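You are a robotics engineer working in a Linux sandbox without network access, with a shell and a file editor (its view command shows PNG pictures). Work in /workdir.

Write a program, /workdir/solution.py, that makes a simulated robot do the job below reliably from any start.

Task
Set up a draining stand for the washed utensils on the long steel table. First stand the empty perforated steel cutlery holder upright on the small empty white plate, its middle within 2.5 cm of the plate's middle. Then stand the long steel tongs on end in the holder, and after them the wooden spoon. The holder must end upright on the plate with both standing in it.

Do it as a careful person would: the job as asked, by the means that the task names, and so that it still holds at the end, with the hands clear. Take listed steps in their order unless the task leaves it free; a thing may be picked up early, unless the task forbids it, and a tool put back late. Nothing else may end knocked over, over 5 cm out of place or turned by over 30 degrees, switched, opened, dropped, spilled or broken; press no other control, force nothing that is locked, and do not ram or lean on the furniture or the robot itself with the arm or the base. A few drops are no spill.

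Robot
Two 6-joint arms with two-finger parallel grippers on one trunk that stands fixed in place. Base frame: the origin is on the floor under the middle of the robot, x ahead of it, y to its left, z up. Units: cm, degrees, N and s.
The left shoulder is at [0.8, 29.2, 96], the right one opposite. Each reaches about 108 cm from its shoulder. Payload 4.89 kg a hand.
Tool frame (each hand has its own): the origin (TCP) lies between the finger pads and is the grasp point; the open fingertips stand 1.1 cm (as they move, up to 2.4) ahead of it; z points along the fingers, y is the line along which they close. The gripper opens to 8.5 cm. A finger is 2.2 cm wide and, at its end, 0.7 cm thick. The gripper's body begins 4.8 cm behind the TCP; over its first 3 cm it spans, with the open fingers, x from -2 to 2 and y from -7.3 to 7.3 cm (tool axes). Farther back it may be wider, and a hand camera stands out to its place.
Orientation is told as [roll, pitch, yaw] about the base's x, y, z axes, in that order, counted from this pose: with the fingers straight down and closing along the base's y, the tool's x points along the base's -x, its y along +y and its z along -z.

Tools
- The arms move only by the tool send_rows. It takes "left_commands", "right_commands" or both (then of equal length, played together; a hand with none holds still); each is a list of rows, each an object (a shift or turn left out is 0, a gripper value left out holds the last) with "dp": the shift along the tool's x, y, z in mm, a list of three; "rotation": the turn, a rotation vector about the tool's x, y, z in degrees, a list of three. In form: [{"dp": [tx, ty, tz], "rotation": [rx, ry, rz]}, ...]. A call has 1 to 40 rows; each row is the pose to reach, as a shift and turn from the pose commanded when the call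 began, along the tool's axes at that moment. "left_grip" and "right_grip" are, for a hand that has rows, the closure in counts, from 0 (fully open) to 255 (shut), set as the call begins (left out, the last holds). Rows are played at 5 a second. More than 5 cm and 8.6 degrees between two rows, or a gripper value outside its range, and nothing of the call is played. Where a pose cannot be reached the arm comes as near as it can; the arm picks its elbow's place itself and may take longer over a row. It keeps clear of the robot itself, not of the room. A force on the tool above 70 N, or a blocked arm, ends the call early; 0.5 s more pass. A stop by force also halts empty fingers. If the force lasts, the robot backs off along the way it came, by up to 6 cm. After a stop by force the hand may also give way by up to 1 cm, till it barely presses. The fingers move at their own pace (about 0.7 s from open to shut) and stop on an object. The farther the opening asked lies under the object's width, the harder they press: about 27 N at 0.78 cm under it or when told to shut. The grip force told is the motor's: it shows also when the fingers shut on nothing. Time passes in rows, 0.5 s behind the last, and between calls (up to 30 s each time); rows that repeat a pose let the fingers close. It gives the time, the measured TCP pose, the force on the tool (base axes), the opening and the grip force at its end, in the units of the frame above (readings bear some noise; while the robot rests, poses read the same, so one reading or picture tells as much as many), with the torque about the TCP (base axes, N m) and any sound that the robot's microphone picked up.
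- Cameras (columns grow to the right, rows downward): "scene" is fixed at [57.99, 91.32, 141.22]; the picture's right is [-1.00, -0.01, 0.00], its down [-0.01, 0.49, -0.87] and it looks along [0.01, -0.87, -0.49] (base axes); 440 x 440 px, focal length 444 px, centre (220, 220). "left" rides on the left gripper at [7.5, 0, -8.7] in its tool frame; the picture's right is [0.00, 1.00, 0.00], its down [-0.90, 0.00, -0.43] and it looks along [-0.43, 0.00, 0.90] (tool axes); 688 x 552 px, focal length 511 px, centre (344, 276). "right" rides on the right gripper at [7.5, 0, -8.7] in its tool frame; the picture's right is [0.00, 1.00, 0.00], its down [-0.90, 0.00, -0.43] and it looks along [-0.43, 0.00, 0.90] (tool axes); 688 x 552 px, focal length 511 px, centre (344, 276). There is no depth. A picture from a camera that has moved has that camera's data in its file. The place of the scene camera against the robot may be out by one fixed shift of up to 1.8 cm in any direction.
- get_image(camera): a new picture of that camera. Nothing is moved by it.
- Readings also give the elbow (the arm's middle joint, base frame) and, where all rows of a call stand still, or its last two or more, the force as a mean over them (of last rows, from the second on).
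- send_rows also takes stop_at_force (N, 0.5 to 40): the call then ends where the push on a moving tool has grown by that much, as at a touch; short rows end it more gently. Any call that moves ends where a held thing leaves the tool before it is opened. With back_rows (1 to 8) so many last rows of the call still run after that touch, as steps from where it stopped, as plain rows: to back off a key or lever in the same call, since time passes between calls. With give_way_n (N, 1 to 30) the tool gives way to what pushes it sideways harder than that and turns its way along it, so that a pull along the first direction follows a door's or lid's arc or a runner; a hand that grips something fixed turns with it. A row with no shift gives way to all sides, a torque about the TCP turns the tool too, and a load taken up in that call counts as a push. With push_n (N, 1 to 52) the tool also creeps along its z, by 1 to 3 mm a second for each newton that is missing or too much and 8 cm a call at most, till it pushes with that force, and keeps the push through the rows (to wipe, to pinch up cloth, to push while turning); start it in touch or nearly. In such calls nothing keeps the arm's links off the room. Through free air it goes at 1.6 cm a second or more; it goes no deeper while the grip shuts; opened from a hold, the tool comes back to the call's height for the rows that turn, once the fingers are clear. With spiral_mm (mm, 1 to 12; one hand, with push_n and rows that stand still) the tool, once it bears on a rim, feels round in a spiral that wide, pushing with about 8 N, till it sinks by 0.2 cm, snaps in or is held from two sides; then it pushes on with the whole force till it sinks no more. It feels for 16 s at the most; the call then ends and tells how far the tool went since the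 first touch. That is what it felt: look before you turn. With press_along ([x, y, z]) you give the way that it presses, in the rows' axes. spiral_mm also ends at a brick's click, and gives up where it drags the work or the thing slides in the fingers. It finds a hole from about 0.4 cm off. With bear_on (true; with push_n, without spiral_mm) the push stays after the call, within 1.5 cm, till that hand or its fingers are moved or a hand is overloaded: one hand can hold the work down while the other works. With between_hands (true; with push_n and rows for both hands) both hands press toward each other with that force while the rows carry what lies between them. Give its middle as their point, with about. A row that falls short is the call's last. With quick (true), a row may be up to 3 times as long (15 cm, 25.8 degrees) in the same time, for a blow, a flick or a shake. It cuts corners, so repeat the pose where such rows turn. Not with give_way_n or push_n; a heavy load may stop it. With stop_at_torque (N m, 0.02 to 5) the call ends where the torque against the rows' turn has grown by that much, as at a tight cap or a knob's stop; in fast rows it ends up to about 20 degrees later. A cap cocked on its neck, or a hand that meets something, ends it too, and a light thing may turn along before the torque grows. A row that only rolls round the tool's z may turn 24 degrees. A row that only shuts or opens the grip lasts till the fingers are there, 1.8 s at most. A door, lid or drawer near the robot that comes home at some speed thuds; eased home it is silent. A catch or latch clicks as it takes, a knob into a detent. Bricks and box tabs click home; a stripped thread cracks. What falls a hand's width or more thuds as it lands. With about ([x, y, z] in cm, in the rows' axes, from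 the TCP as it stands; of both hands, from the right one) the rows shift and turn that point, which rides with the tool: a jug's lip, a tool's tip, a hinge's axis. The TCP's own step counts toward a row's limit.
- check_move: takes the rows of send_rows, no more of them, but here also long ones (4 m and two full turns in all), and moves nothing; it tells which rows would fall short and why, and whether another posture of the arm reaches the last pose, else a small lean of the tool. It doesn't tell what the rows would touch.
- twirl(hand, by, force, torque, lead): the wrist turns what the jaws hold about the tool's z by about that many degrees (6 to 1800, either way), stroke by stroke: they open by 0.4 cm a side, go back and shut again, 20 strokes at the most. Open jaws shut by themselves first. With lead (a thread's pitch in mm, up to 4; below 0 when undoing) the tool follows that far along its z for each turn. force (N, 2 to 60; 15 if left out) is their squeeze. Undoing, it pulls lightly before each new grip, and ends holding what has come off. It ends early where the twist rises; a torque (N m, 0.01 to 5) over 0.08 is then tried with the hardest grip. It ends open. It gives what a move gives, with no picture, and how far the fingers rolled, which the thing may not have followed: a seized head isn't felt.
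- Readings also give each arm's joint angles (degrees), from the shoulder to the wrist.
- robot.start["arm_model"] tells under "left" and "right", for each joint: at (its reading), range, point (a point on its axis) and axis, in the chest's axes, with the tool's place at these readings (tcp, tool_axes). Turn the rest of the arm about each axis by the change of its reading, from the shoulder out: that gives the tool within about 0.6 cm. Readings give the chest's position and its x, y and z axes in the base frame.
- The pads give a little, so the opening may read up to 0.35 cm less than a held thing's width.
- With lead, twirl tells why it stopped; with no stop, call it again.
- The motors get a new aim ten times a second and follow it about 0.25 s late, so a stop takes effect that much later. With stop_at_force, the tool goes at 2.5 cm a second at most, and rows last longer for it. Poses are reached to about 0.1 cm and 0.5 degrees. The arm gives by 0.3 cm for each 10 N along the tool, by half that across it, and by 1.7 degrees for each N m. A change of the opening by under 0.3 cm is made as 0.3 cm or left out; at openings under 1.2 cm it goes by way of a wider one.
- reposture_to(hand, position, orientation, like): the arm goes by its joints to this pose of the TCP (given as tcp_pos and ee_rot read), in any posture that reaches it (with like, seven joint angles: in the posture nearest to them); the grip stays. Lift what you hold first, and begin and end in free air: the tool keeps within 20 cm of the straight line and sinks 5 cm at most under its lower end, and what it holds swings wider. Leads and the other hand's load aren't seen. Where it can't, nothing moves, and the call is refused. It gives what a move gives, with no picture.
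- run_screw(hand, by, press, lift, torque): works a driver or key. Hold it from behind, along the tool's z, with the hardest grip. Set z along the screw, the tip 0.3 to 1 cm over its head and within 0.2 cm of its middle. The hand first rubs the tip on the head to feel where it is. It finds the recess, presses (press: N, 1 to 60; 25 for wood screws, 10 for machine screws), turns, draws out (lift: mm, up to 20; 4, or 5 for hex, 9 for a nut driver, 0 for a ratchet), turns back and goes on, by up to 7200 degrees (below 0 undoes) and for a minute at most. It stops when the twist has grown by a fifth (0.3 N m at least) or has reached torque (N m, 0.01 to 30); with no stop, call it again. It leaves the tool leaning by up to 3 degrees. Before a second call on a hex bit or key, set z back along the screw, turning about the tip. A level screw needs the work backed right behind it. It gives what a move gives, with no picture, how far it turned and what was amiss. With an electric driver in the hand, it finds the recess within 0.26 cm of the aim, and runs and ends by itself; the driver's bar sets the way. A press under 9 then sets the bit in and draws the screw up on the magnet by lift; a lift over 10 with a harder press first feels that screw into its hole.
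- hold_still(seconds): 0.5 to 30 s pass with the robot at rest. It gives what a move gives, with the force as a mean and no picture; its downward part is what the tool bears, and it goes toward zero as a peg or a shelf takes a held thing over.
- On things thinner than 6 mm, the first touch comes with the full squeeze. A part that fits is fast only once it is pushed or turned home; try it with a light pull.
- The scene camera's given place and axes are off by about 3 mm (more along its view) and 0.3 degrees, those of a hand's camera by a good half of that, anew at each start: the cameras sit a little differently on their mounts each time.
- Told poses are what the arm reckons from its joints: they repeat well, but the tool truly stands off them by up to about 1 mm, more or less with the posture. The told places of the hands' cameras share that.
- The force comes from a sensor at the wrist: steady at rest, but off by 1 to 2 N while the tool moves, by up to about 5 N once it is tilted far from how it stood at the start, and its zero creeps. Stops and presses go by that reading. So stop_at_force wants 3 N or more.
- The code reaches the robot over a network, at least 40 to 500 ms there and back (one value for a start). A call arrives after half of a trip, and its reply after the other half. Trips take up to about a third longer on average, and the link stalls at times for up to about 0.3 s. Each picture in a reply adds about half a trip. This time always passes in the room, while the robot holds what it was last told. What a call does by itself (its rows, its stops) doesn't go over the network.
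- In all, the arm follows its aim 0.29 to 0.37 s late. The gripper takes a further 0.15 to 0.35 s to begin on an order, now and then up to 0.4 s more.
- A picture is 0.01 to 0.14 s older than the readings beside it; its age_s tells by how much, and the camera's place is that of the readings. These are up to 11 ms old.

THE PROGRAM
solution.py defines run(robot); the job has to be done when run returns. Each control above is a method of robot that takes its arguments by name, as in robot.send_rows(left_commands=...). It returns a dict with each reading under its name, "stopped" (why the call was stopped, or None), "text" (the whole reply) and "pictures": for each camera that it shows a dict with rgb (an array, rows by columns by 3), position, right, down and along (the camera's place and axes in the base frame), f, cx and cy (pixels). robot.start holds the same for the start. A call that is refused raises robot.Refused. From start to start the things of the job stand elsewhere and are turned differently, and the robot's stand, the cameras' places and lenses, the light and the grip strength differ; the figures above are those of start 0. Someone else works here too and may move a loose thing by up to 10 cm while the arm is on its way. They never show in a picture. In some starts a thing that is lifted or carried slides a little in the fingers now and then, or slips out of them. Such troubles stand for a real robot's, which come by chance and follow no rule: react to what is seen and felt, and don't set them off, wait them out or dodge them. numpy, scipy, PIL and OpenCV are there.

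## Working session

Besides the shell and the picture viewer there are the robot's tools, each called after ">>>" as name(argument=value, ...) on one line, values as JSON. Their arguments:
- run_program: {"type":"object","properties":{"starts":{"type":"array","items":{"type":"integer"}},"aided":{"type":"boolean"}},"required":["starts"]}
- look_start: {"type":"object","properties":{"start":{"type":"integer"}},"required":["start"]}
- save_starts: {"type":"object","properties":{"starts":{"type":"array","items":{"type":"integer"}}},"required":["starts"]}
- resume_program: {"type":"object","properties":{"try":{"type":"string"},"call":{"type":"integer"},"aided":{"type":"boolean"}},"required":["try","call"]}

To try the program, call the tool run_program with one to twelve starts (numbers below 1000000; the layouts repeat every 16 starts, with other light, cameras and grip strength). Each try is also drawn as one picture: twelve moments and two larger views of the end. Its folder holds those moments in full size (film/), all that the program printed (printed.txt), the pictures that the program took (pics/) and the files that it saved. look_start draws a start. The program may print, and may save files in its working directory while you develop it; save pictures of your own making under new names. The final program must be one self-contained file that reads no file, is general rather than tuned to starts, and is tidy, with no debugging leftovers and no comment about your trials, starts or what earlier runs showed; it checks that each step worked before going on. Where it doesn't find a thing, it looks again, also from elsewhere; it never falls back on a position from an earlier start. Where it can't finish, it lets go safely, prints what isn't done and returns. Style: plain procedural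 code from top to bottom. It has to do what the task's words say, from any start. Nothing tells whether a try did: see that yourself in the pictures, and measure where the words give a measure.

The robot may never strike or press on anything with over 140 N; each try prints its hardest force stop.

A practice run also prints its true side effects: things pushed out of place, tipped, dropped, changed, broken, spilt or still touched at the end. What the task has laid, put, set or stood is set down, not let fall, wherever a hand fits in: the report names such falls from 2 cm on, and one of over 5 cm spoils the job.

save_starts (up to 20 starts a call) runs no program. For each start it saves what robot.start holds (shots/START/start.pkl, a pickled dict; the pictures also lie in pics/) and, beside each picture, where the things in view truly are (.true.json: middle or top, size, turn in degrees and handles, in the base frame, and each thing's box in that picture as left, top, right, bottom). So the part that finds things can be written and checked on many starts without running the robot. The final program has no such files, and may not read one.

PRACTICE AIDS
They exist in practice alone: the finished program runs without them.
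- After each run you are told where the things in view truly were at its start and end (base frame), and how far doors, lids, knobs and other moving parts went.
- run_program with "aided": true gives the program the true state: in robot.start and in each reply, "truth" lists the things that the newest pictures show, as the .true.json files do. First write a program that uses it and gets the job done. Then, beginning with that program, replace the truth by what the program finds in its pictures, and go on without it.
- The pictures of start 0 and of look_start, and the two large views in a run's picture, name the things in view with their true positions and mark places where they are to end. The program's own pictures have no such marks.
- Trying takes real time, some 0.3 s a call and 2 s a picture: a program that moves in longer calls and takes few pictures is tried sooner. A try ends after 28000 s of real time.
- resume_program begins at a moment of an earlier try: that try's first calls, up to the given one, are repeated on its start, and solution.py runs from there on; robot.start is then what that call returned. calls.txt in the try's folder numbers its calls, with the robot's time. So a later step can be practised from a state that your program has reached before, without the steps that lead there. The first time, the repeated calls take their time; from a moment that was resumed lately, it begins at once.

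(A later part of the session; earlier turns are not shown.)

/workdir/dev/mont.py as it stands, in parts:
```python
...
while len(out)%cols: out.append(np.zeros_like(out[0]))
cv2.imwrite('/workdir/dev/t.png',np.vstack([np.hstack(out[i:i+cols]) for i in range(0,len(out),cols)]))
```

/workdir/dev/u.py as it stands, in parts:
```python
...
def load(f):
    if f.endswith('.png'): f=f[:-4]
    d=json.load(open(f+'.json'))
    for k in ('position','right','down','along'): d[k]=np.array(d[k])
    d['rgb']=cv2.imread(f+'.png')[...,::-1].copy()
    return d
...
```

```bash
cd /workdir; cat > dev/aided.py <<'E'
import numpy as np, cv2, pickle
TABLE=85.0
UP=np.array([0.,0.,1.])
now={}
LOG=[]
def unit(v): return np.asarray(v,float)/np.linalg.norm(v)
def level(az): return np.array([np.cos(np.radians(az)),np.sin(np.radians(az)),0.])
def heading(v): return np.degrees(np.arctan2(v[1],v[0]))
def turn(axis,deg): return cv2.Rodrigues(unit(axis)*np.radians(deg))[0]
def rotvec(R): return np.degrees(cv2.Rodrigues(R)[0].ravel())
def pose(p,R):
    T=np.eye(4);T[:3,:3]=R;T[:3,3]=p;return T
def frame(x,z):
    z=unit(z);y=unit(np.cross(z,x));return np.column_stack([np.cross(y,z),y,z])
def shifted(T,d): return pose(T[:3,3]+d,T[:3,:3])
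def tool(hand):
    r,p,y=now[hand+'_ee_rot']
    return pose(now[hand+'_tcp_pos'],turn(UP,y)@turn([0,1,0],p)@turn([1,0,0],r)@np.diag([-1.,1,-1]))
def blend(A,B,t):
    return pose(A[:3,3]+t*(B[:3,3]-A[:3,3]),A[:3,:3]@cv2.Rodrigues(np.radians(rotvec(A[:3,:3].T@B[:3,:3]))*t)[0])
def steps(poses,cm,deg,ease=True):
    out=[]
    for A,B in zip(poses,poses[1:]):
        n=max(np.linalg.norm(B[:3,3]-A[:3,3])/cm,np.linalg.norm(rotvec(A[:3,:3].T@B[:3,:3]))/deg)
        n=max(1,int(np.ceil(n*(1.5 if ease else 1))))
        for k in range(1,n+1):
            t=k/n
            out.append(blend(A,B,t*t*(3-2*t) if ease else t))
    return out
def move(robot,hand,poses,cm=4.5,deg=8,width=None,ease=True,**opt):
    rows=steps([tool(hand)]+poses,cm,deg,ease)
    if width is not None: opt[hand+'_grip']=int(round(255*(1-width/8.5)))
    for i in range(0,len(rows),40):
        inv=np.linalg.inv(tool(hand))
        cmd=[{'dp':list((inv@T)[:3,3]*10),'rotation':list(rotvec((inv@T)[:3,:3]))} for T in rows[i:i+40]]
        r=robot.send_rows(**{hand+'_commands':cmd},**opt); now.update(r)
        if r['stopped']: print('   STOP',hand,r['stopped']); break
    E=np.linalg.inv(poses[-1])@tool(hand)
    print(f"t={now['time']} {hand} {now[hand+'_tcp_pos']} err {np.linalg.norm(E[:3,3]):.2f} {np.linalg.norm(rotvec(E[:3,:3])):.1f} F {now[hand+'_contact_force']} T {now[hand+'_torque']} w {now[hand+'_gripper_width']} {now[hand+'_finger_force']} q {now[hand+'_joint angles']}")
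    extra=[l for l in r['text'].split('\n') if not l.startswith(('left','right','chest','time'))]
    if extra: print('   TEXT',extra)
    return r['stopped']
def grip(robot,hand,width):
    T=tool(hand); return move(robot,hand,[T]*5,width=width,ease=False)
def touch(robot,hand,T,cm=0.12,force=4):
    return move(robot,hand,[T],cm=cm,ease=False,stop_at_force=force)
TRUTH={}
def shot(robot,cam,tag):
    r=robot.get_image(camera=cam)
    for t in r.get('truth',[]): TRUTH[t['name']]=t
    LOG.append(dict(tag=tag,cam=cam,truth=r.get('truth'),pic={k:v for k,v in r['pictures'][cam].items()},tools={h:tool(h) for h in('left','right')},widths={h:now[h+'_gripper_width'] for h in('left','right')}))
    print('  shot',tag,cam,[(t['name'],t['centre'],t.get('yaw'),t.get('tilt')) for t in r.get('truth',[]) if t['name'] in('cutlery holder','side plate','long tongs','wooden spoon')])
    return r['pictures'][cam]
def view(target,az,slant,dist):
    """tool pose whose camera looks at target along azimuth az, slant degrees from straight down"""
    along=level(az)*np.sin(np.radians(slant))-UP*np.cos(np.radians(slant))
    R=turn(UP,az)@turn([0,1,0],-(slant-25.4))@np.diag([-1.,1,-1])
    return pose(np.asarray(target)-along*dist-R@[7.5,0,-8.7],R)
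BASE={'left':np.array([6,42,96.]),'right':np.array([6,-42,96.])}
SIDE={'left':1,'right':-1}
def park(hand): return pose([52,28*SIDE[hand],125],np.diag([-1.,1,-1]))
def rim_grasp(c,az,beta,side):
    t=level(az);r=level(az+90*side);w=unit(-UP-r*0.074)
    b=np.radians(beta);z=w*np.cos(b)+t*np.sin(b)
    return pose(c+r*5.42+w*1.7-z*0.3,frame(-t,z))
def rod_grasp(foot,u,s,alpha):
    a=np.radians(alpha);z=-u*np.cos(a)-UP*np.sin(a)
    tip=foot+u*s; tip[2]=TABLE+0.1+1.1*np.cos(a)
    return pose(tip-z*2.4,frame(-u,z))
def stand(robot,hand,other,name,O,c,az,lean_dir,lean,foot_off,openw):
    # O: object frame in the tool (z up the rod from its foot)
    def at(foot,l):
        Ro=turn(np.cross(UP,lean_dir),l)@frame(level(az),UP)
        return pose(foot,Ro)@np.linalg.inv(O)
    floor=c-UP*13.2
    hover=at(c+UP*3.5+lean_dir*foot_off,0)
    T=tool(hand)
    move(robot,hand,[pose([T[0,3],T[1,3],112],T[:3,:3])],cm=3)
    if 1: shot(robot,other,name+'_empty')
    if move(robot,hand,[hover],cm=3,deg=6): return
    shot(robot,other,name+'_hover');shot(robot,hand,name+'_hover');shot(robot,'scene',name+'_hover')
    move(robot,hand,[at(floor+UP*6+lean_dir*foot_off,0),at(floor+UP*1.5+lean_dir*foot_off,lean)],cm=1,deg=3,ease=False,stop_at_force=4)
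    touch(robot,hand,at(floor-UP*1.5+lean_dir*foot_off,lean))
    shot(robot,other,name+'_down')
    grip(robot,hand,openw)
    T=tool(hand)
    move(robot,hand,[shifted(T,-T[:3,2]*8)],cm=1.5)
    shot(robot,other,name+'_stood');shot(robot,hand,name+'_stood')
    move(robot,hand,[shifted(T,-T[:3,2]*14+UP*8),park(hand)])
    shot(robot,other,name+'_stood2')
def run(robot):
    now.update(robot.start)
    try: job(robot)
    finally:
        for l in LOG: l['pic']['rgb']=cv2.imencode('.png',l['pic']['rgb'])[1]
        pickle.dump(LOG,open('log.pkl','wb'))
def job(robot):
    for hand,y in (('left',36),('left',12),('right',-18),('right',-42)):
        move(robot,hand,[view([84,y,TABLE],0,28,56)]); shot(robot,hand,'survey')
    c=np.array(TRUTH['cutlery holder']['centre']);c[2]=TABLE+13.5
    p=np.array(TRUTH['side plate']['centre'])
    move(robot,'right',[view([p[0],p[1]+5,92],45,40,48)])
    az=heading(c-BASE['left'])
    G=rim_grasp(c,az,25,1)
    move(robot,'left',[shifted(G,UP*14-level(az)*3)],width=5); shot(robot,'left','holder_pre')
    c=np.array(TRUTH['cutlery holder']['centre']);c[2]=TABLE+13.5
    G=rim_grasp(c,az,25,1)
    move(robot,'left',[shifted(G,UP*5)]); shot(robot,'left','holder_near');shot(robot,'right','holder_near')
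    move(robot,'left',[G],cm=0.5,ease=False,stop_at_force=5)
    grip(robot,'left',0)
    move(robot,'left',[shifted(G,UP*4)],cm=1); shot(robot,'left','holder_lift'); shot(robot,'right','holder_lift')
    p=np.array(TRUTH['side plate']['centre']);p[2]=TABLE+13.5
    P=rim_grasp(p,heading(p-BASE['left']),25,1)
    move(robot,'left',[shifted(P,UP*4)],cm=2,deg=4); shot(robot,'left','holder_over'); shot(robot,'right','holder_over')
    move(robot,'left',[shifted(P,UP*2)],cm=1)
    touch(robot,'left',shifted(P,-UP*1))
    grip(robot,'left',4)
    T=tool('left')
    move(robot,'left',[shifted(T,UP*7)],cm=1.5)
    shot(robot,'right','holder_set')
    c=np.array(TRUTH['cutlery holder']['centre']);c[2]=TRUTH['cutlery holder']['foot_top_z'][1]
    print(TRUTH['cutlery holder'])
    move(robot,'left',[view([c[0],c[1],106],-60,62,42)],width=8.5)
    # tongs
    t=TRUTH['long tongs']
    move(robot,'right',[view([t['centre'][0]+6,t['centre'][1],TABLE],0,18,42)]);shot(robot,'right','tongs_top')
    for k in range(2):
        t=TRUTH['long tongs']; m=np.array(t['centre']); ax=level(t['yaw'])
        hinge=m-ax*15.15+level(t['yaw']+90)*1.75; hinge[2]=TABLE+0.95
        u=level(t['yaw']-7.0); foot=hinge+level(t['yaw']-90)*0.4
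        G=rod_grasp(foot,u,18,70)
        move(robot,'right',[shifted(G,-G[:3,2]*(16 if k==0 else 4))],width=3.0); shot(robot,'right','tongs_pre')
    touch(robot,'right',shifted(G,UP*1),cm=0.4)
    touch(robot,'right',shifted(G,-UP*0.6),cm=0.08)
    print('table touch',tool('right')[2,3]-G[2,3])
    move(robot,'right',[shifted(tool('right'),UP*0.3)])
    grip(robot,'right',0)
    G=tool('right'); ub=level(t['yaw'])
    O=np.linalg.inv(G)@pose(hinge-ub*0.5,frame(-UP,ub))
    shot(robot,'right','tongs_grip')
    move(robot,'right',[shifted(G,UP*3)],cm=1); shot(robot,'right','tongs_lift')
    move(robot,'right',[shifted(G,UP*8+[-2,0,0])],cm=2)
    az=heading(c-BASE['right'])
    stand(robot,'right','left','tongs',O,c,az,level(az),10,1.0,2.5)
    lean_dir=-level(az)
    move(robot,'right',[view([c[0],c[1],106],55,62,42)],width=8.5)
    # spoon
    t=TRUTH['wooden spoon']
    move(robot,'left',[view([t['centre'][0]+6,t['centre'][1],TABLE],0,18,42)]);shot(robot,'left','spoon_top')
    for k in range(2):
        t=TRUTH['wooden spoon']; m=np.array(t['centre']); u=level(t['yaw'])
        foot=m-u*17.2
        G=rod_grasp(foot,u,18.5,70)
        move(robot,'left',[shifted(G,-G[:3,2]*(16 if k==0 else 4))],width=4.0); shot(robot,'left','spoon_pre')
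    touch(robot,'left',shifted(G,UP*1),cm=0.4)
    touch(robot,'left',shifted(G,-UP*0.6),cm=0.08)
    print('table touch',tool('left')[2,3]-G[2,3])
    move(robot,'left',[shifted(tool('left'),UP*0.3)])
    grip(robot,'left',0)
    G=tool('left')
    O=np.linalg.inv(G)@pose(foot,frame(-UP,u))
    shot(robot,'left','spoon_grip')
    move(robot,'left',[shifted(G,UP*3)],cm=1); shot(robot,'left','spoon_lift')
    stand(robot,'left','right','spoon',O,c,heading(c-BASE['left']),lean_dir,9.5,1.8,4.0)
    move(robot,'left',[view([c[0],c[1],100],-30,35,48)],width=8.5); shot(robot,'left','end')
E
cp dev/aided.py solution.py
```

```text
(no output)
```

>>> run_program(starts=[0], aided=true)

```text
start 0: the program ran to its end; ended at 173 s after 88 calls; force stops 0; side effects: none; picture: runs/004_start0/film.png
truly, at the start (base frame, cm): cutlery holder middle [82.0, 16.2, 91.8], turned 72.0 degrees; side plate middle [75.6, -5.1, 85.9], turned 14.0 degrees; long tongs middle [69.4, -42.7, 86.3], turned -77.0 degrees; wooden spoon middle [71.0, 30.8, 85.8], turned -90.0 degrees
truly, at the end (base frame, cm): cutlery holder middle [75.8, -5.1, 92.5], turned 58.0 degrees; side plate middle [75.6, -5.1, 85.9], turned 14.0 degrees; long tongs middle [74.9, -38.5, 86.3], turned -88.0 degrees; wooden spoon middle [70.5, -5.7, 101.5], turned -161.0 degrees; serving spoon middle [83.3, -40.7, 100.0], turned 119.0 degrees; serving spoon middle [85.0, -37.3, 99.3], turned 136.0 degrees; griddle turner middle [77.2, -44.5, 99.4], turned -74.0 degrees; serving spoon middle [88.7, -34.9, 100.4], turned 99.0 degrees; serving spoon middle [85.8, -43.4, 99.7], turned 92.0 degrees; serving spoon middle [89.9, -37.6, 98.3], turned 75.0 degrees; serving spoon middle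 [88.4, -45.7, 100.0], turned -65.0 degrees; serving spoon middle [94.8, -37.8, 100.0], turned -26.0 degrees; serving spoon middle [92.2, -44.4, 99.6], turned -10.0 degrees; serving spoon middle [95.0, -40.8, 100.0], turned -29.0 degrees; stemmed glass middle [91.5, -25.5, 91.8], turned -90.0 degrees; tall steel pot middle [89.1, -39.9, 95.0], turned -90.0 degrees
truly, parts that move: tongs arm turns from 0 (shut) to 14 (open) degrees: -0 at the start, -0 to -0 on the way, -0 at the end
lery holder', [75.8, -5.1, 92.5], 58.0, 0), ('side plate', [75.6, -5.1, 85.9], 14.0, 0), ('long tongs', [74.9, -38.5, 86.3], -88.0, 0), ('wooden spoon', [74.3, -5.9, 120.1], 108.0, 90)]
t=154.1 left [69.81, -6.25, 106.53] err 0.08 0.5 F [2.0, 0.8, -1.1] T [-0.06, -0.01, -0.23] w 1.6 26.7 q [26.0, 35.3, 0.0, 99.0, 209.0, 85.2, -10.5]
   STOP left stopped in row 16 (left hand): the force on the tool changed by as much as was asked; the commanded pose now lies on the row's line, as far along as the tool got
t=158.0 left [69.74, -6.26, 105.11] err 1.62 0.4 F [2.4, 0.2, -0.3] T [-0.08, -0.09, -0.18] w 1.6 26.9 q [25.8, 36.7, 0.0, 99.5, 211.0, 84.6, -10.7]
   TEXT ["stopped in row 16 (left hand): the force on the tool changed by as much as was asked; the commanded pose now lies on the row's line, as far along as the tool got"]
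  shot spoon_down right [('cutlery holder', [75.8, -5.1, 92.5], 58.0, 0), ('side plate', [75.6, -5.1, 85.9], 14.0, 0), ('long tongs', [74.9, -38.5, 86.3], -88.0, 0), ('wooden spoon', [71.7, -7.2, 103.2], -152.0, 95)]
t=160.9 left [69.73, -6.26, 105.11] err 0.01 0.5 F [1.9, 0.5, -0.7] T [-0.06, 0.01, -0.21] w 4.0 0.9 q [25.8, 36.4, 0.0, 99.5, 210.3, 84.5, -10.5]
t=163.5 left [63.21, -2.3, 107.24] err 0.08 0.0 F [1.9, 0.8, -0.9] T [-0.07, -0.05, -0.23] w 4.0 0.0 q [24.9, 26.9, 0.0, 112.6, 213.8, 83.7, -10.7]
  shot spoon_stood right [('cutlery holder', [75.8, -5.1, 92.5], 58.0, 0), ('side plate', [75.6, -5.1, 85.9], 14.0, 0), ('long tongs', [74.9, -38.5, 86.3], -88.0, 0), ('wooden spoon', [70.5, -5.7, 101.5], -161.0, 111)]
  shot spoon_stood left [('cutlery holder', [75.8, -5.1, 92.5], 58.0, 0), ('side plate', [75.6, -5.1, 85.9], 14.0, 0), ('long tongs', [74.9, -38.5, 86.3], -88.0, 0), ('wooden spoon', [70.5, -5.7, 101.5], -161.0, 111)]
t=169.1 left [51.86, 27.96, 125.01] err 0.15 0.2 F [-0.1, -0.9, -0.1] T [0.11, 0.01, 0.03] w 4.0 0.2 q [0.8, -2.3, 0.0, 76.4, 74.2, 90.0, 0.9]
  shot spoon_stood2 right [('cutlery holder', [75.8, -5.1, 92.5], 58.0, 0), ('side plate', [75.6, -5.1, 85.9], 14.0, 0), ('long tongs', [74.9, -38.5, 86.3], -88.0, 0), ('wooden spoon', [70.5, -5.7, 101.5], -161.0, 111)]
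t=172.1 left [59.58, 4.25, 131.99] err 0.04 0.3 F [-0.4, -0.2, 0.3] T [0.03, -0.01, 0.03] w 8.48 0.0 q [23.0, 22.1, 0.0, 39.2, 70.5, 88.9, -6.8]
  shot end left [('cutlery holder', [75.8, -5.1, 92.5], 58.0, 0), ('side plate', [75.6, -5.1, 85.9], 14.0, 0), ('long tongs', [74.9, -38.5, 86.3], -88.0, 0), ('wooden spoon', [70.5, -5.7, 101.5], -161.0, 111)]
```

```bash
cd /workdir; cut -c1-260 runs/004_start0/printed.txt | sed "s/('cutlery holder'/(H/; s/('side plate'/(P/; s/('long tongs'/(T/; s/('wooden spoon'/(S/" | grep -v TEXT | sed -n 8,75p
```

```text
  shot survey right [(H, [82.0, 16.2, 91.8], 72.0, 0), (P, [75.6, -5.1, 85.9], 14.0, 0), (T, [69.4, -42.7, 86.3], -77.0, 0), (S, [71.0, 30.8, 85.8], -90.0, 0)]
t=15.5 right [60.49, -15.16, 122.26] err 0.08 0.4 F [0.8, -0.4, -0.3] T [0.07, 0.09, 0.02] w 8.52 0.2 q [10.1, 6.2, 0.0, 76.1, 94.7, 81.8, -34.2]
t=17.9 left [80.69, 22.17, 111.05] err 0.09 0.3 F [1.0, -0.7, 0.0] T [0.08, 0.14, 0.02] w 5.04 0.1 q [1.4, 25.0, 0.0, 72.9, 120.5, 79.0, -14.2]
  shot holder_pre left [(H, [82.0, 16.2, 91.8], 72.0, 0), (P, [75.6, -5.1, 85.9], 14.0, 0), (T, [69.4, -42.7, 86.3], -77.0, 0), (S, [71.0, 30.8, 85.8], -90.0, 0)]
t=20.1 left [83.59, 21.24, 102.02] err 0.06 0.1 F [0.9, -0.3, -0.2] T [0.04, 0.08, 0.02] w 5.04 0.0 q [2.1, 31.9, 0.0, 76.1, 131.2, 79.4, -13.5]
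  shot holder_near left [(H, [82.0, 16.2, 91.8], 72.0, 0), (P, [75.6, -5.1, 85.9], 14.0, 0), (T, [69.4, -42.7, 86.3], -77.0, 0), (S, [71.0, 30.8, 85.8], -90.0, 0)]
  shot holder_near right [(H, [82.0, 16.2, 91.8], 72.0, 0), (P, [75.6, -5.1, 85.9], 14.0, 0), (T, [69.4, -42.7, 86.3], -77.0, 0), (S, [71.0, 30.8, 85.8], -90.0, 0)]
t=23.7 left [83.63, 21.22, 97.1] err 0.07 0.1 F [0.8, 0.1, 0.0] T [-0.01, 0.12, -0.03] w 5.04 0.1 q [2.1, 34.4, 0.0, 79.8, 137.4, 79.4, -13.5]
t=26.6 left [83.63, 21.22, 97.12] err 0.02 0.2 F [0.7, 0.3, -0.3] T [0.06, 0.05, -0.03] w 0.88 26.5 q [2.2, 34.4, 0.0, 79.8, 137.4, 79.5, -13.5]
t=28.6 left [83.61, 21.33, 101.04] err 0.07 0.6 F [0.7, -0.2, -2.3] T [0.09, 0.05, 0.01] w 0.88 27.0 q [1.9, 32.3, 0.0, 77.1, 132.6, 78.9, -14.1]
  shot holder_lift left [(H, [82.3, 16.5, 95.8], 73.0, 1), (P, [75.6, -5.1, 85.9], 14.0, 0), (T, [69.4, -42.7, 86.3], -77.0, 0), (S, [71.0, 30.8, 85.8], -90.0, 0)]
  shot holder_lift right [(H, [82.3, 16.5, 95.8], 73.0, 1), (P, [75.6, -5.1, 85.9], 14.0, 0), (T, [69.4, -42.7, 86.3], -77.0, 0), (S, [71.0, 30.8, 85.8], -90.0, 0)]
t=33.6 left [78.56, -0.6, 101.13] err 0.11 0.2 F [1.1, -0.3, -1.9] T [0.11, 0.1, -0.01] w 0.88 26.7 q [18.2, 37.6, 0.0, 68.0, 128.7, 79.6, -12.7]
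  shot holder_over left [(H, [76.0, -4.9, 95.9], 58.0, 1), (P, [75.6, -5.1, 85.9], 14.0, 0), (T, [69.4, -42.7, 86.3], -77.0, 0), (S, [71.0, 30.8, 85.8], -90.0, 0)]
  shot holder_over right [(H, [76.0, -4.9, 95.9], 58.0, 1), (P, [75.6, -5.1, 85.9], 14.0, 0), (T, [69.4, -42.7, 86.3], -77.0, 0), (S, [71.0, 30.8, 85.8], -90.0, 0)]
t=36.1 left [78.39, -0.64, 99.11] err 0.09 0.2 F [0.5, -0.2, -1.7] T [0.1, 0.03, -0.02] w 0.88 26.5 q [18.3, 38.3, 0.0, 69.9, 131.3, 79.6, -12.6]
   STOP left stopped in row 15 (left hand): the force on the tool changed by as much as was asked; the commanded pose now lies on the row's line, as far along as the tool got
t=39.8 left [78.48, -0.68, 97.8] err 1.73 0.3 F [0.5, 0.0, 0.2] T [0.08, 0.04, 0.01] w 0.88 26.7 q [18.3, 39.1, 0.0, 70.6, 132.9, 79.6, -12.6]
t=42.3 left [78.48, -0.68, 97.8] err 0.00 0.1 F [0.5, -0.3, 0.1] T [0.03, 0.1, 0.02] w 4.04 0.1 q [18.3, 39.1, 0.0, 70.6, 132.9, 79.6, -12.6]
t=44.5 left [78.46, -0.68, 104.81] err 0.02 0.1 F [0.4, -0.6, -0.2] T [0.09, 0.06, 0.02] w 4.04 0.0 q [18.3, 36.3, 0.0, 64.7, 124.1, 79.6, -12.6]
  shot holder_set right [(H, [75.8, -5.1, 92.5], 58.0, 0), (P, [75.6, -5.1, 85.9], 14.0, 0), (T, [69.4, -42.7, 86.3], -77.0, 0), (S, [71.0, 30.8, 85.8], -90.0, 0)]
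{'name': 'cutlery holder', 'centre': [75.8, -5.1, 92.5], 'size': [11.0, 10.8, 13.5], 'yaw': 58.0, 'tilt': 0, 'foot_top_z': [85.7, 99.2]}
t=48.0 left [62.77, 17.27, 123.21] err 0.10 0.2 F [0.7, -0.1, 0.1] T [0.04, 0.09, -0.01] w 8.52 0.1 q [-1.3, 0.8, 0.0, 88.1, 108.6, 58.5, -55.9]
t=50.9 right [68.78, -42.71, 115.33] err 0.05 0.4 F [0.1, 0.7, 0.4] T [-0.09, -0.01, 0.02] w 8.52 0.0 q [-12.4, 21.8, 0.0, 60.6, 75.1, 91.4, -12.6]
  shot tongs_top right [(H, [75.8, -5.1, 92.5], 58.0, 0), (P, [75.6, -5.1, 85.9], 14.0, 0), (T, [69.4, -42.7, 86.3], -77.0, 0), (S, [71.0, 30.8, 85.8], -90.0, 0)]
t=55.3 right [69.79, -51.89, 102.78] err 0.11 0.4 F [0.3, 0.2, 0.1] T [-0.04, 0.04, -0.01] w 3.0 0.0 q [-27.1, 24.1, 0.0, 76.8, 90.0, 73.5, 55.4]
  shot tongs_pre right [(H, [75.8, -5.1, 92.5], 58.0, 0), (P, [75.6, -5.1, 85.9], 14.0, 0), (T, [69.4, -42.7, 86.3], -77.0, 0), (S, [71.0, 30.8, 85.8], -90.0, 0)]
t=57.5 right [69.42, -47.65, 91.46] err 0.07 0.3 F [0.4, 0.1, 1.0] T [-0.06, 0.05, -0.01] w 3.0 0.0 q [-24.0, 27.4, 0.0, 89.5, 106.6, 72.5, 58.5]
  shot tongs_pre right [(H, [75.8, -5.1, 92.5], 58.0, 0), (P, [75.6, -5.1, 85.9], 14.0, 0), (T, [74.9, -38.5, 86.3], -88.0, 0), (S, [71.0, 30.8, 85.8], -90.0, 0)]
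t=60.3 right [69.21, -46.4, 88.81] err 0.11 0.3 F [0.2, 0.1, 1.2] T [-0.05, 0.02, -0.01] w 3.0 0.2 q [-22.9, 28.6, 0.0, 92.2, 111.0, 72.8, 59.7]
   STOP right stopped in row 20 (right hand): the force on the tool changed by as much as was asked; the commanded pose now lies on the row's line, as far along as the tool got
t=65.0 right [69.32, -46.4, 87.6] err 0.47 0.5 F [0.0, 0.4, 1.5] T [-0.1, 0.01, -0.02] w 3.0 0.1 q [-23.0, 29.8, 0.0, 92.2, 111.6, 72.5, 59.6]
table touch -0.13148444754440902
t=66.1 right [69.33, -46.4, 87.92] err 0.02 0.0 F [-0.2, 0.1, 0.2] T [-0.01, -0.02, -0.04] w 3.0 0.1 q [-23.0, 29.6, 0.0, 92.0, 111.2, 72.5, 59.6]
t=68.5 right [69.33, -46.4, 87.92] err 0.00 0.0 F [-0.2, 0.2, 0.4] T [-0.05, -0.04, -0.04] w 0.0 20.6 q [-23.0, 29.6, 0.0, 92.0, 111.1, 72.5, 59.6]
  shot tongs_grip right [(H, [75.8, -5.1, 92.5], 58.0, 0), (P, [75.6, -5.1, 85.9], 14.0, 0), (T, [74.9, -38.5, 86.3], -88.0, 0), (S, [71.0, 30.8, 85.8], -90.0, 0)]
t=70.8 right [69.31, -46.4, 90.88] err 0.04 0.1 F [0.3, 0.3, -0.2] T [-0.03, 0.04, -0.03] w 0.0 20.5 q [-23.0, 27.5, 0.0, 90.3, 107.4, 72.5, 59.6]
  shot tongs_lift right [(H, [75.8, -5.1, 92.5], 58.0, 0), (P, [75.6, -5.1, 85.9], 14.0, 0), (T, [74.9, -38.5, 86.3], -88.0, 0), (S, [71.0, 30.8, 85.8], -90.0, 0)]
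t=73.0 right [67.3, -46.43, 95.88] err 0.06 0.1 F [0.4, 0.6, -0.6] T [-0.04, 0.07, -0.01] w 0.0 20.5 q [-23.7, 22.2, 0.0, 90.1, 101.7, 72.7, 58.8]
t=75.6 right [67.28, -46.41, 112.05] err 0.06 0.1 F [-0.2, 0.7, -0.2] T [-0.09, -0.02, -0.05] w 0.0 20.5 q [-23.7, 18.0, 0.0, 71.8, 79.1, 72.7, 58.8]
  shot tongs_empty left [(H, [75.8, -5.1, 92.5], 58.0, 0), (P, [75.6, -5.1, 85.9], 14.0, 0), (T, [74.9, -38.5, 86.3], -88.0, 0), (S, [71.0, 30.8, 85.8], -90.0, 0)]
t=83.5 right [75.98, -7.82, 121.9] err 0.22 0.2 F [-0.5, -1.8, 0.0] T [0.12, -0.01, 0.06] w 0.0 20.2 q [10.3, 19.0, 0.0, 93.9, 181.8, 71.4, 0.5]
  shot tongs_hover left [(H, [75.8, -5.1, 92.5], 58.0, 0), (P, [75.6, -5.1, 85.9], 14.0, 0), (T, [74.9, -38.5, 86.3], -88.0, 0), (S, [71.0, 30.8, 85.8], -90.0, 0)]
  shot tongs_hover right [(H, [75.8, -5.1, 92.5], 58.0, 0), (P, [75.6, -5.1, 85.9], 14.0, 0), (T, [74.9, -38.5, 86.3], -88.0, 0), (S, [71.0, 30.8, 85.8], -90.0, 0)]
  shot tongs_hover scene [(H, [75.8, -5.1, 92.5], 58.0, 0), (P, [75.6, -5.1, 85.9], 14.0, 0), (T, [74.9, -38.5, 86.3], -88.0, 0), (S, [71.0, 30.8, 85.8], -90.0, 0)]
t=92.0 right [79.18, -6.37, 106.78] err 0.05 0.3 F [-0.7, -1.0, 0.3] T [0.09, -0.01, -0.02] w 0.0 20.8 q [11.7, 30.4, 0.0, 94.0, 182.6, 73.9, -1.8]
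t=97.9 right [79.2, -6.29, 103.85] err 0.08 0.3 F [-0.1, -0.9, 0.4] T [0.09, 0.04, 0.01] w 0.0 20.6 q [11.7, 32.9, 0.0, 95.4, 186.9, 74.0, -1.9]
  shot tongs_down left [(H, [75.8, -5.1, 92.5], 58.0, 0), (P, [75.6, -5.1, 85.9], 14.0, 0), (T, [74.9, -38.5, 86.3], -88.0, 0), (S, [71.0, 30.8, 85.8], -90.0, 0)]
t=100.6 right [79.2, -6.29, 103.85] err 0.00 0.0 F [-0.1, -1.1, 0.3] T [0.11, 0.04, 0.03] w 2.48 0.1 q [11.7, 32.9, 0.0, 95.4, 186.9, 74.0, -1.9]
t=103.0 right [73.19, -9.78, 107.85] err 0.03 0.1 F [0.1, -0.3, -0.7] T [0.11, -0.04, -0.06] w 2.48 0.0 q [9.3, 21.7, 0.0, 106.1, 186.1, 71.9, -3.2]
  shot tongs_stood left [(H, [75.8, -5.1, 92.5], 58.0, 0), (P, [75.6, -5.1, 85.9], 14.0, 0), (T, [74.9, -38.5, 86.3], -88.0, 0), (S, [71.0, 30.8, 85.8], -90.0, 0)]
  shot tongs_stood right [(H, [75.8, -5.1, 92.5], 58.0, 0), (P, [75.6, -5.1, 85.9], 14.0, 0), (T, [74.9, -38.5, 86.3], -88.0, 0), (S, [71.0, 30.8, 85.8], -90.0, 0)]
t=108.0 right [51.94, -28.01, 124.94] err 0.09 0.4 F [0.4, 1.0, -0.2] T [-0.14, 0.05, 0.0] w 2.48 0.1 q [0.5, -2.3, 0.0, 76.5, 74.4, 89.7, 0.8]
  shot tongs_stood2 left [(H, [75.8, -5.1, 92.5], 58.0, 0), (P, [75.6, -5.1, 85.9], 14.0, 0), (T, [74.9, -38.5, 86.3], -88.0, 0), (S, [71.0, 30.8, 85.8], -90.0, 0)]
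t=111.8 right [61.0, -26.26, 123.15] err 0.08 0.3 F [-0.8, 0.2, 0.5] T [-0.05, -0.05, -0.12] w 8.48 0.1 q [-11.7, -5.1, 0.0, 92.9, 103.9, 57.1, -61.9]
t=115.5 left [70.36, 30.77, 115.35] err 0.04 0.2 F [-0.6, -0.1, 0.1] T [0.02, -0.08, 0.01] w 8.52 0.1 q [-1.9, 25.7, 0.0, 55.0, 73.4, 90.2, -2.1]
  shot spoon_top left [(H, [75.8, -5.1, 92.5], 58.0, 0), (P, [75.6, -5.1, 85.9], 14.0, 0), (T, [74.9, -38.5, 86.3], -88.0, 0), (S, [71.0, 30.8, 85.8], -90.0, 0)]
t=120.2 left [70.94, 23.2, 102.71] err 0.08 0.3 F [-0.6, 0.4, 0.2] T [-0.08, -0.05, -0.02] w 4.0 0.1 q [11.7, 29.0, 0.0, 71.2, 95.8, 109.7, -77.5]
  shot spoon_pre left [(H, [75.8, -5.1, 92.5], 58.0, 0), (P, [75.6, -5.1, 85.9], 14.0, 0), (T, [74.9, -38.5, 86.3], -88.0, 0), (S, [71.0, 30.8, 85.8], -90.0, 0)]
t=122.2 left [71.04, 27.32, 91.5] err 0.04 0.3 F [-0.5, -0.1, 0.2] T [0.0, -0.04, -0.01] w 4.0 0.1 q [8.3, 32.1, 0.0, 84.0, 112.8, 109.9, -81.0]
  shot spoon_pre left [(H, [75.8, -5.1, 92.5], 58.0, 0), (P, [75.6, -5.1, 85.9], 14.0, 0), (T, [74.9, -38.5, 86.3], -88.0, 0), (S, [71.0, 30.8, 85.8], -90.0, 0)]
t=125.0 left [71.05, 28.74, 88.74] err 0.08 0.4 F [-0.4, -0.3, -0.2] T [0.03, -0.04, -0.03] w 4.0 0.1 q [6.9, 33.0, 0.0, 87.2, 118.0, 109.5, -82.5]
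   STOP left stopped in row 20 (left hand): the force on the tool changed by as much as was asked; the commanded pose now lies on the row's line, as far along as the tool got
t=129.8 left [71.03, 28.57, 87.48] err 0.37 0.3 F [-0.2, 0.2, 0.4] T [-0.02, -0.02, 0.02] w 4.04 0.3 q [7.2, 34.1, 0.0, 87.4, 119.0, 109.9, -82.6]
table touch -0.25148444754439936
t=130.9 left [71.03, 28.59, 87.79] err 0.02 0.0 F [-0.5, 0.1, -0.3] T [-0.01, -0.06, -0.05] w 4.0 0.0 q [7.2, 33.9, 0.0, 87.3, 118.6, 109.9, -82.6]
t=133.5 left [71.03, 28.59, 87.77] err 0.02 0.0 F [-0.3, 0.4, -0.3] T [-0.06, -0.04, -0.04] w 1.6 26.0 q [7.2, 33.9, 0.0, 87.3, 118.6, 109.9, -82.6]
  shot spoon_grip left [(H, [75.8, -5.1, 92.5], 58.0, 0), (P, [75.6, -5.1, 85.9], 14.0, 0), (T, [74.9, -38.5, 86.3], -88.0, 0), (S, [71.0, 30.8, 85.8], -90.0, 0)]
```

View /workdir/runs/004_start0/film.png

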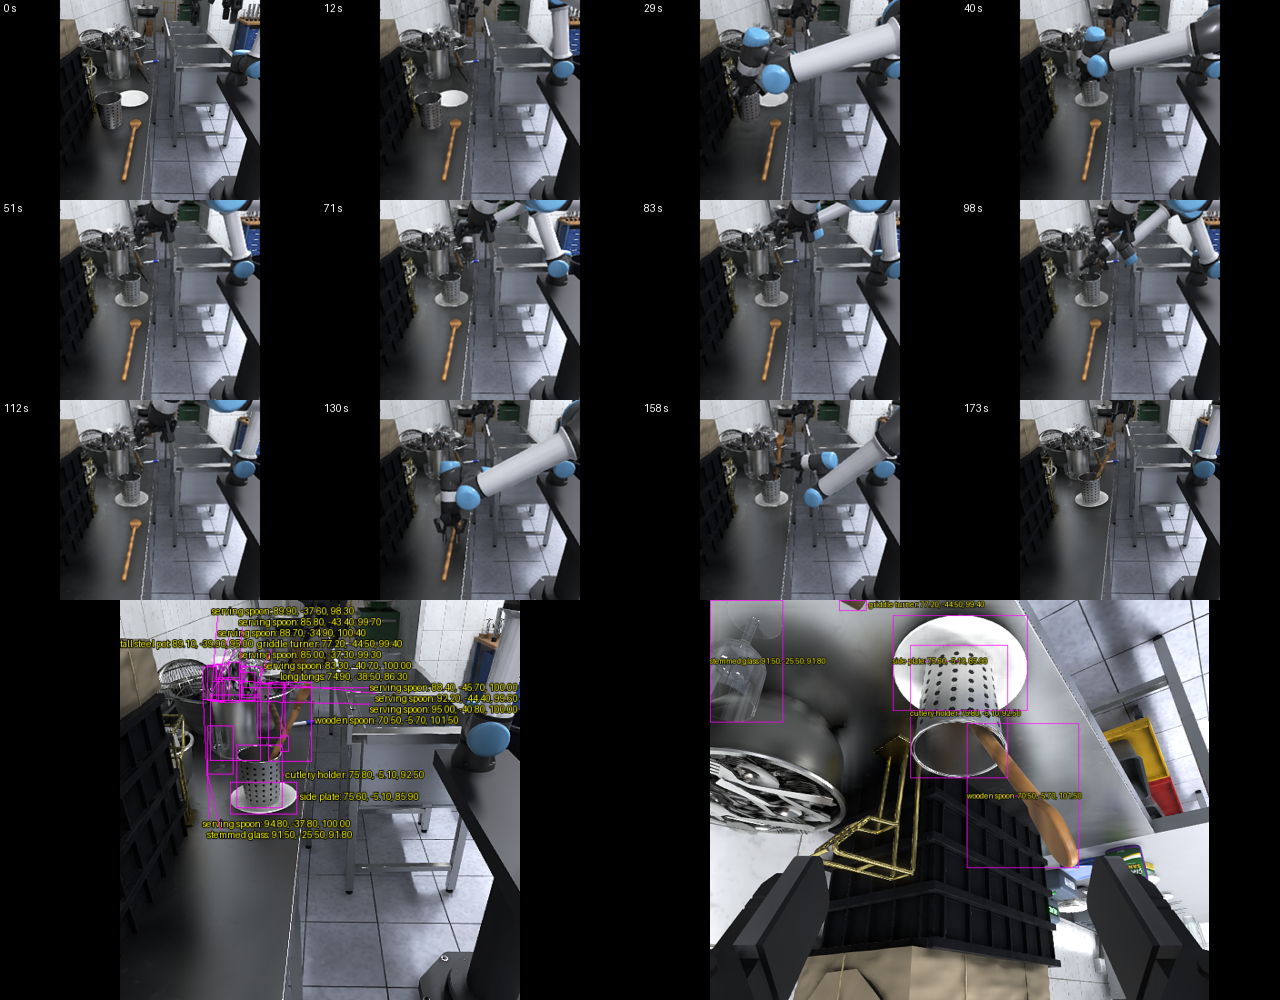

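```bash
cd /workdir; cat > dev/show.py <<'E'
import sys,pickle,cv2,numpy as np,glob,re
def loadlog(run):
    L=pickle.load(open(glob.glob(f'/workdir/runs/{run}*/log.pkl')[0],'rb'))
    for l in L: l['pic']['rgb']=cv2.imdecode(l['pic']['rgb'],1)
    return L
def sheet(ims,cols,sc,names=None,out='/workdir/dev/t.png'):
    o=[]
    H=max(i.shape[0] for i in ims); W=max(i.shape[1] for i in ims)
    for k,i in enumerate(ims):
        c=np.zeros((H,W,3),np.uint8); c[:i.shape[0],:i.shape[1]]=i if i.ndim==3 else i[...,None]
        c=cv2.resize(c,None,fx=sc,fy=sc,interpolation=cv2.INTER_AREA if sc<1 else cv2.INTER_CUBIC)
        if names: cv2.putText(c,names[k],(3,14),0,0.5,(255,255,0),1)
        o.append(c)
    while len(o)%cols: o.append(np.zeros_like(o[0]))
    cv2.imwrite(out,np.vstack([np.hstack(o[i:i+cols]) for i in range(0,len(o),cols)])[...,::-1])
if __name__=='__main__':
    ims=[];nm=[]
    for run in sys.argv[4:]:
        for k,l in enumerate(loadlog(run)):
            if re.search(sys.argv[3],f"{k}:{l['tag']}_{l['cam']}"): ims.append(l['pic']['rgb']); nm.append(f"{run} {k}:{l['tag']}_{l['cam']}")
    sheet(ims,int(sys.argv[1]),float(sys.argv[2]),nm)
E
python3 dev/show.py 4 0.62 'survey|holder_(pre|near|lift_r|over_l)|tongs_(top|pre)|spoon_(hover_[lr]|pre)' 004
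```

```text
(no output)
```

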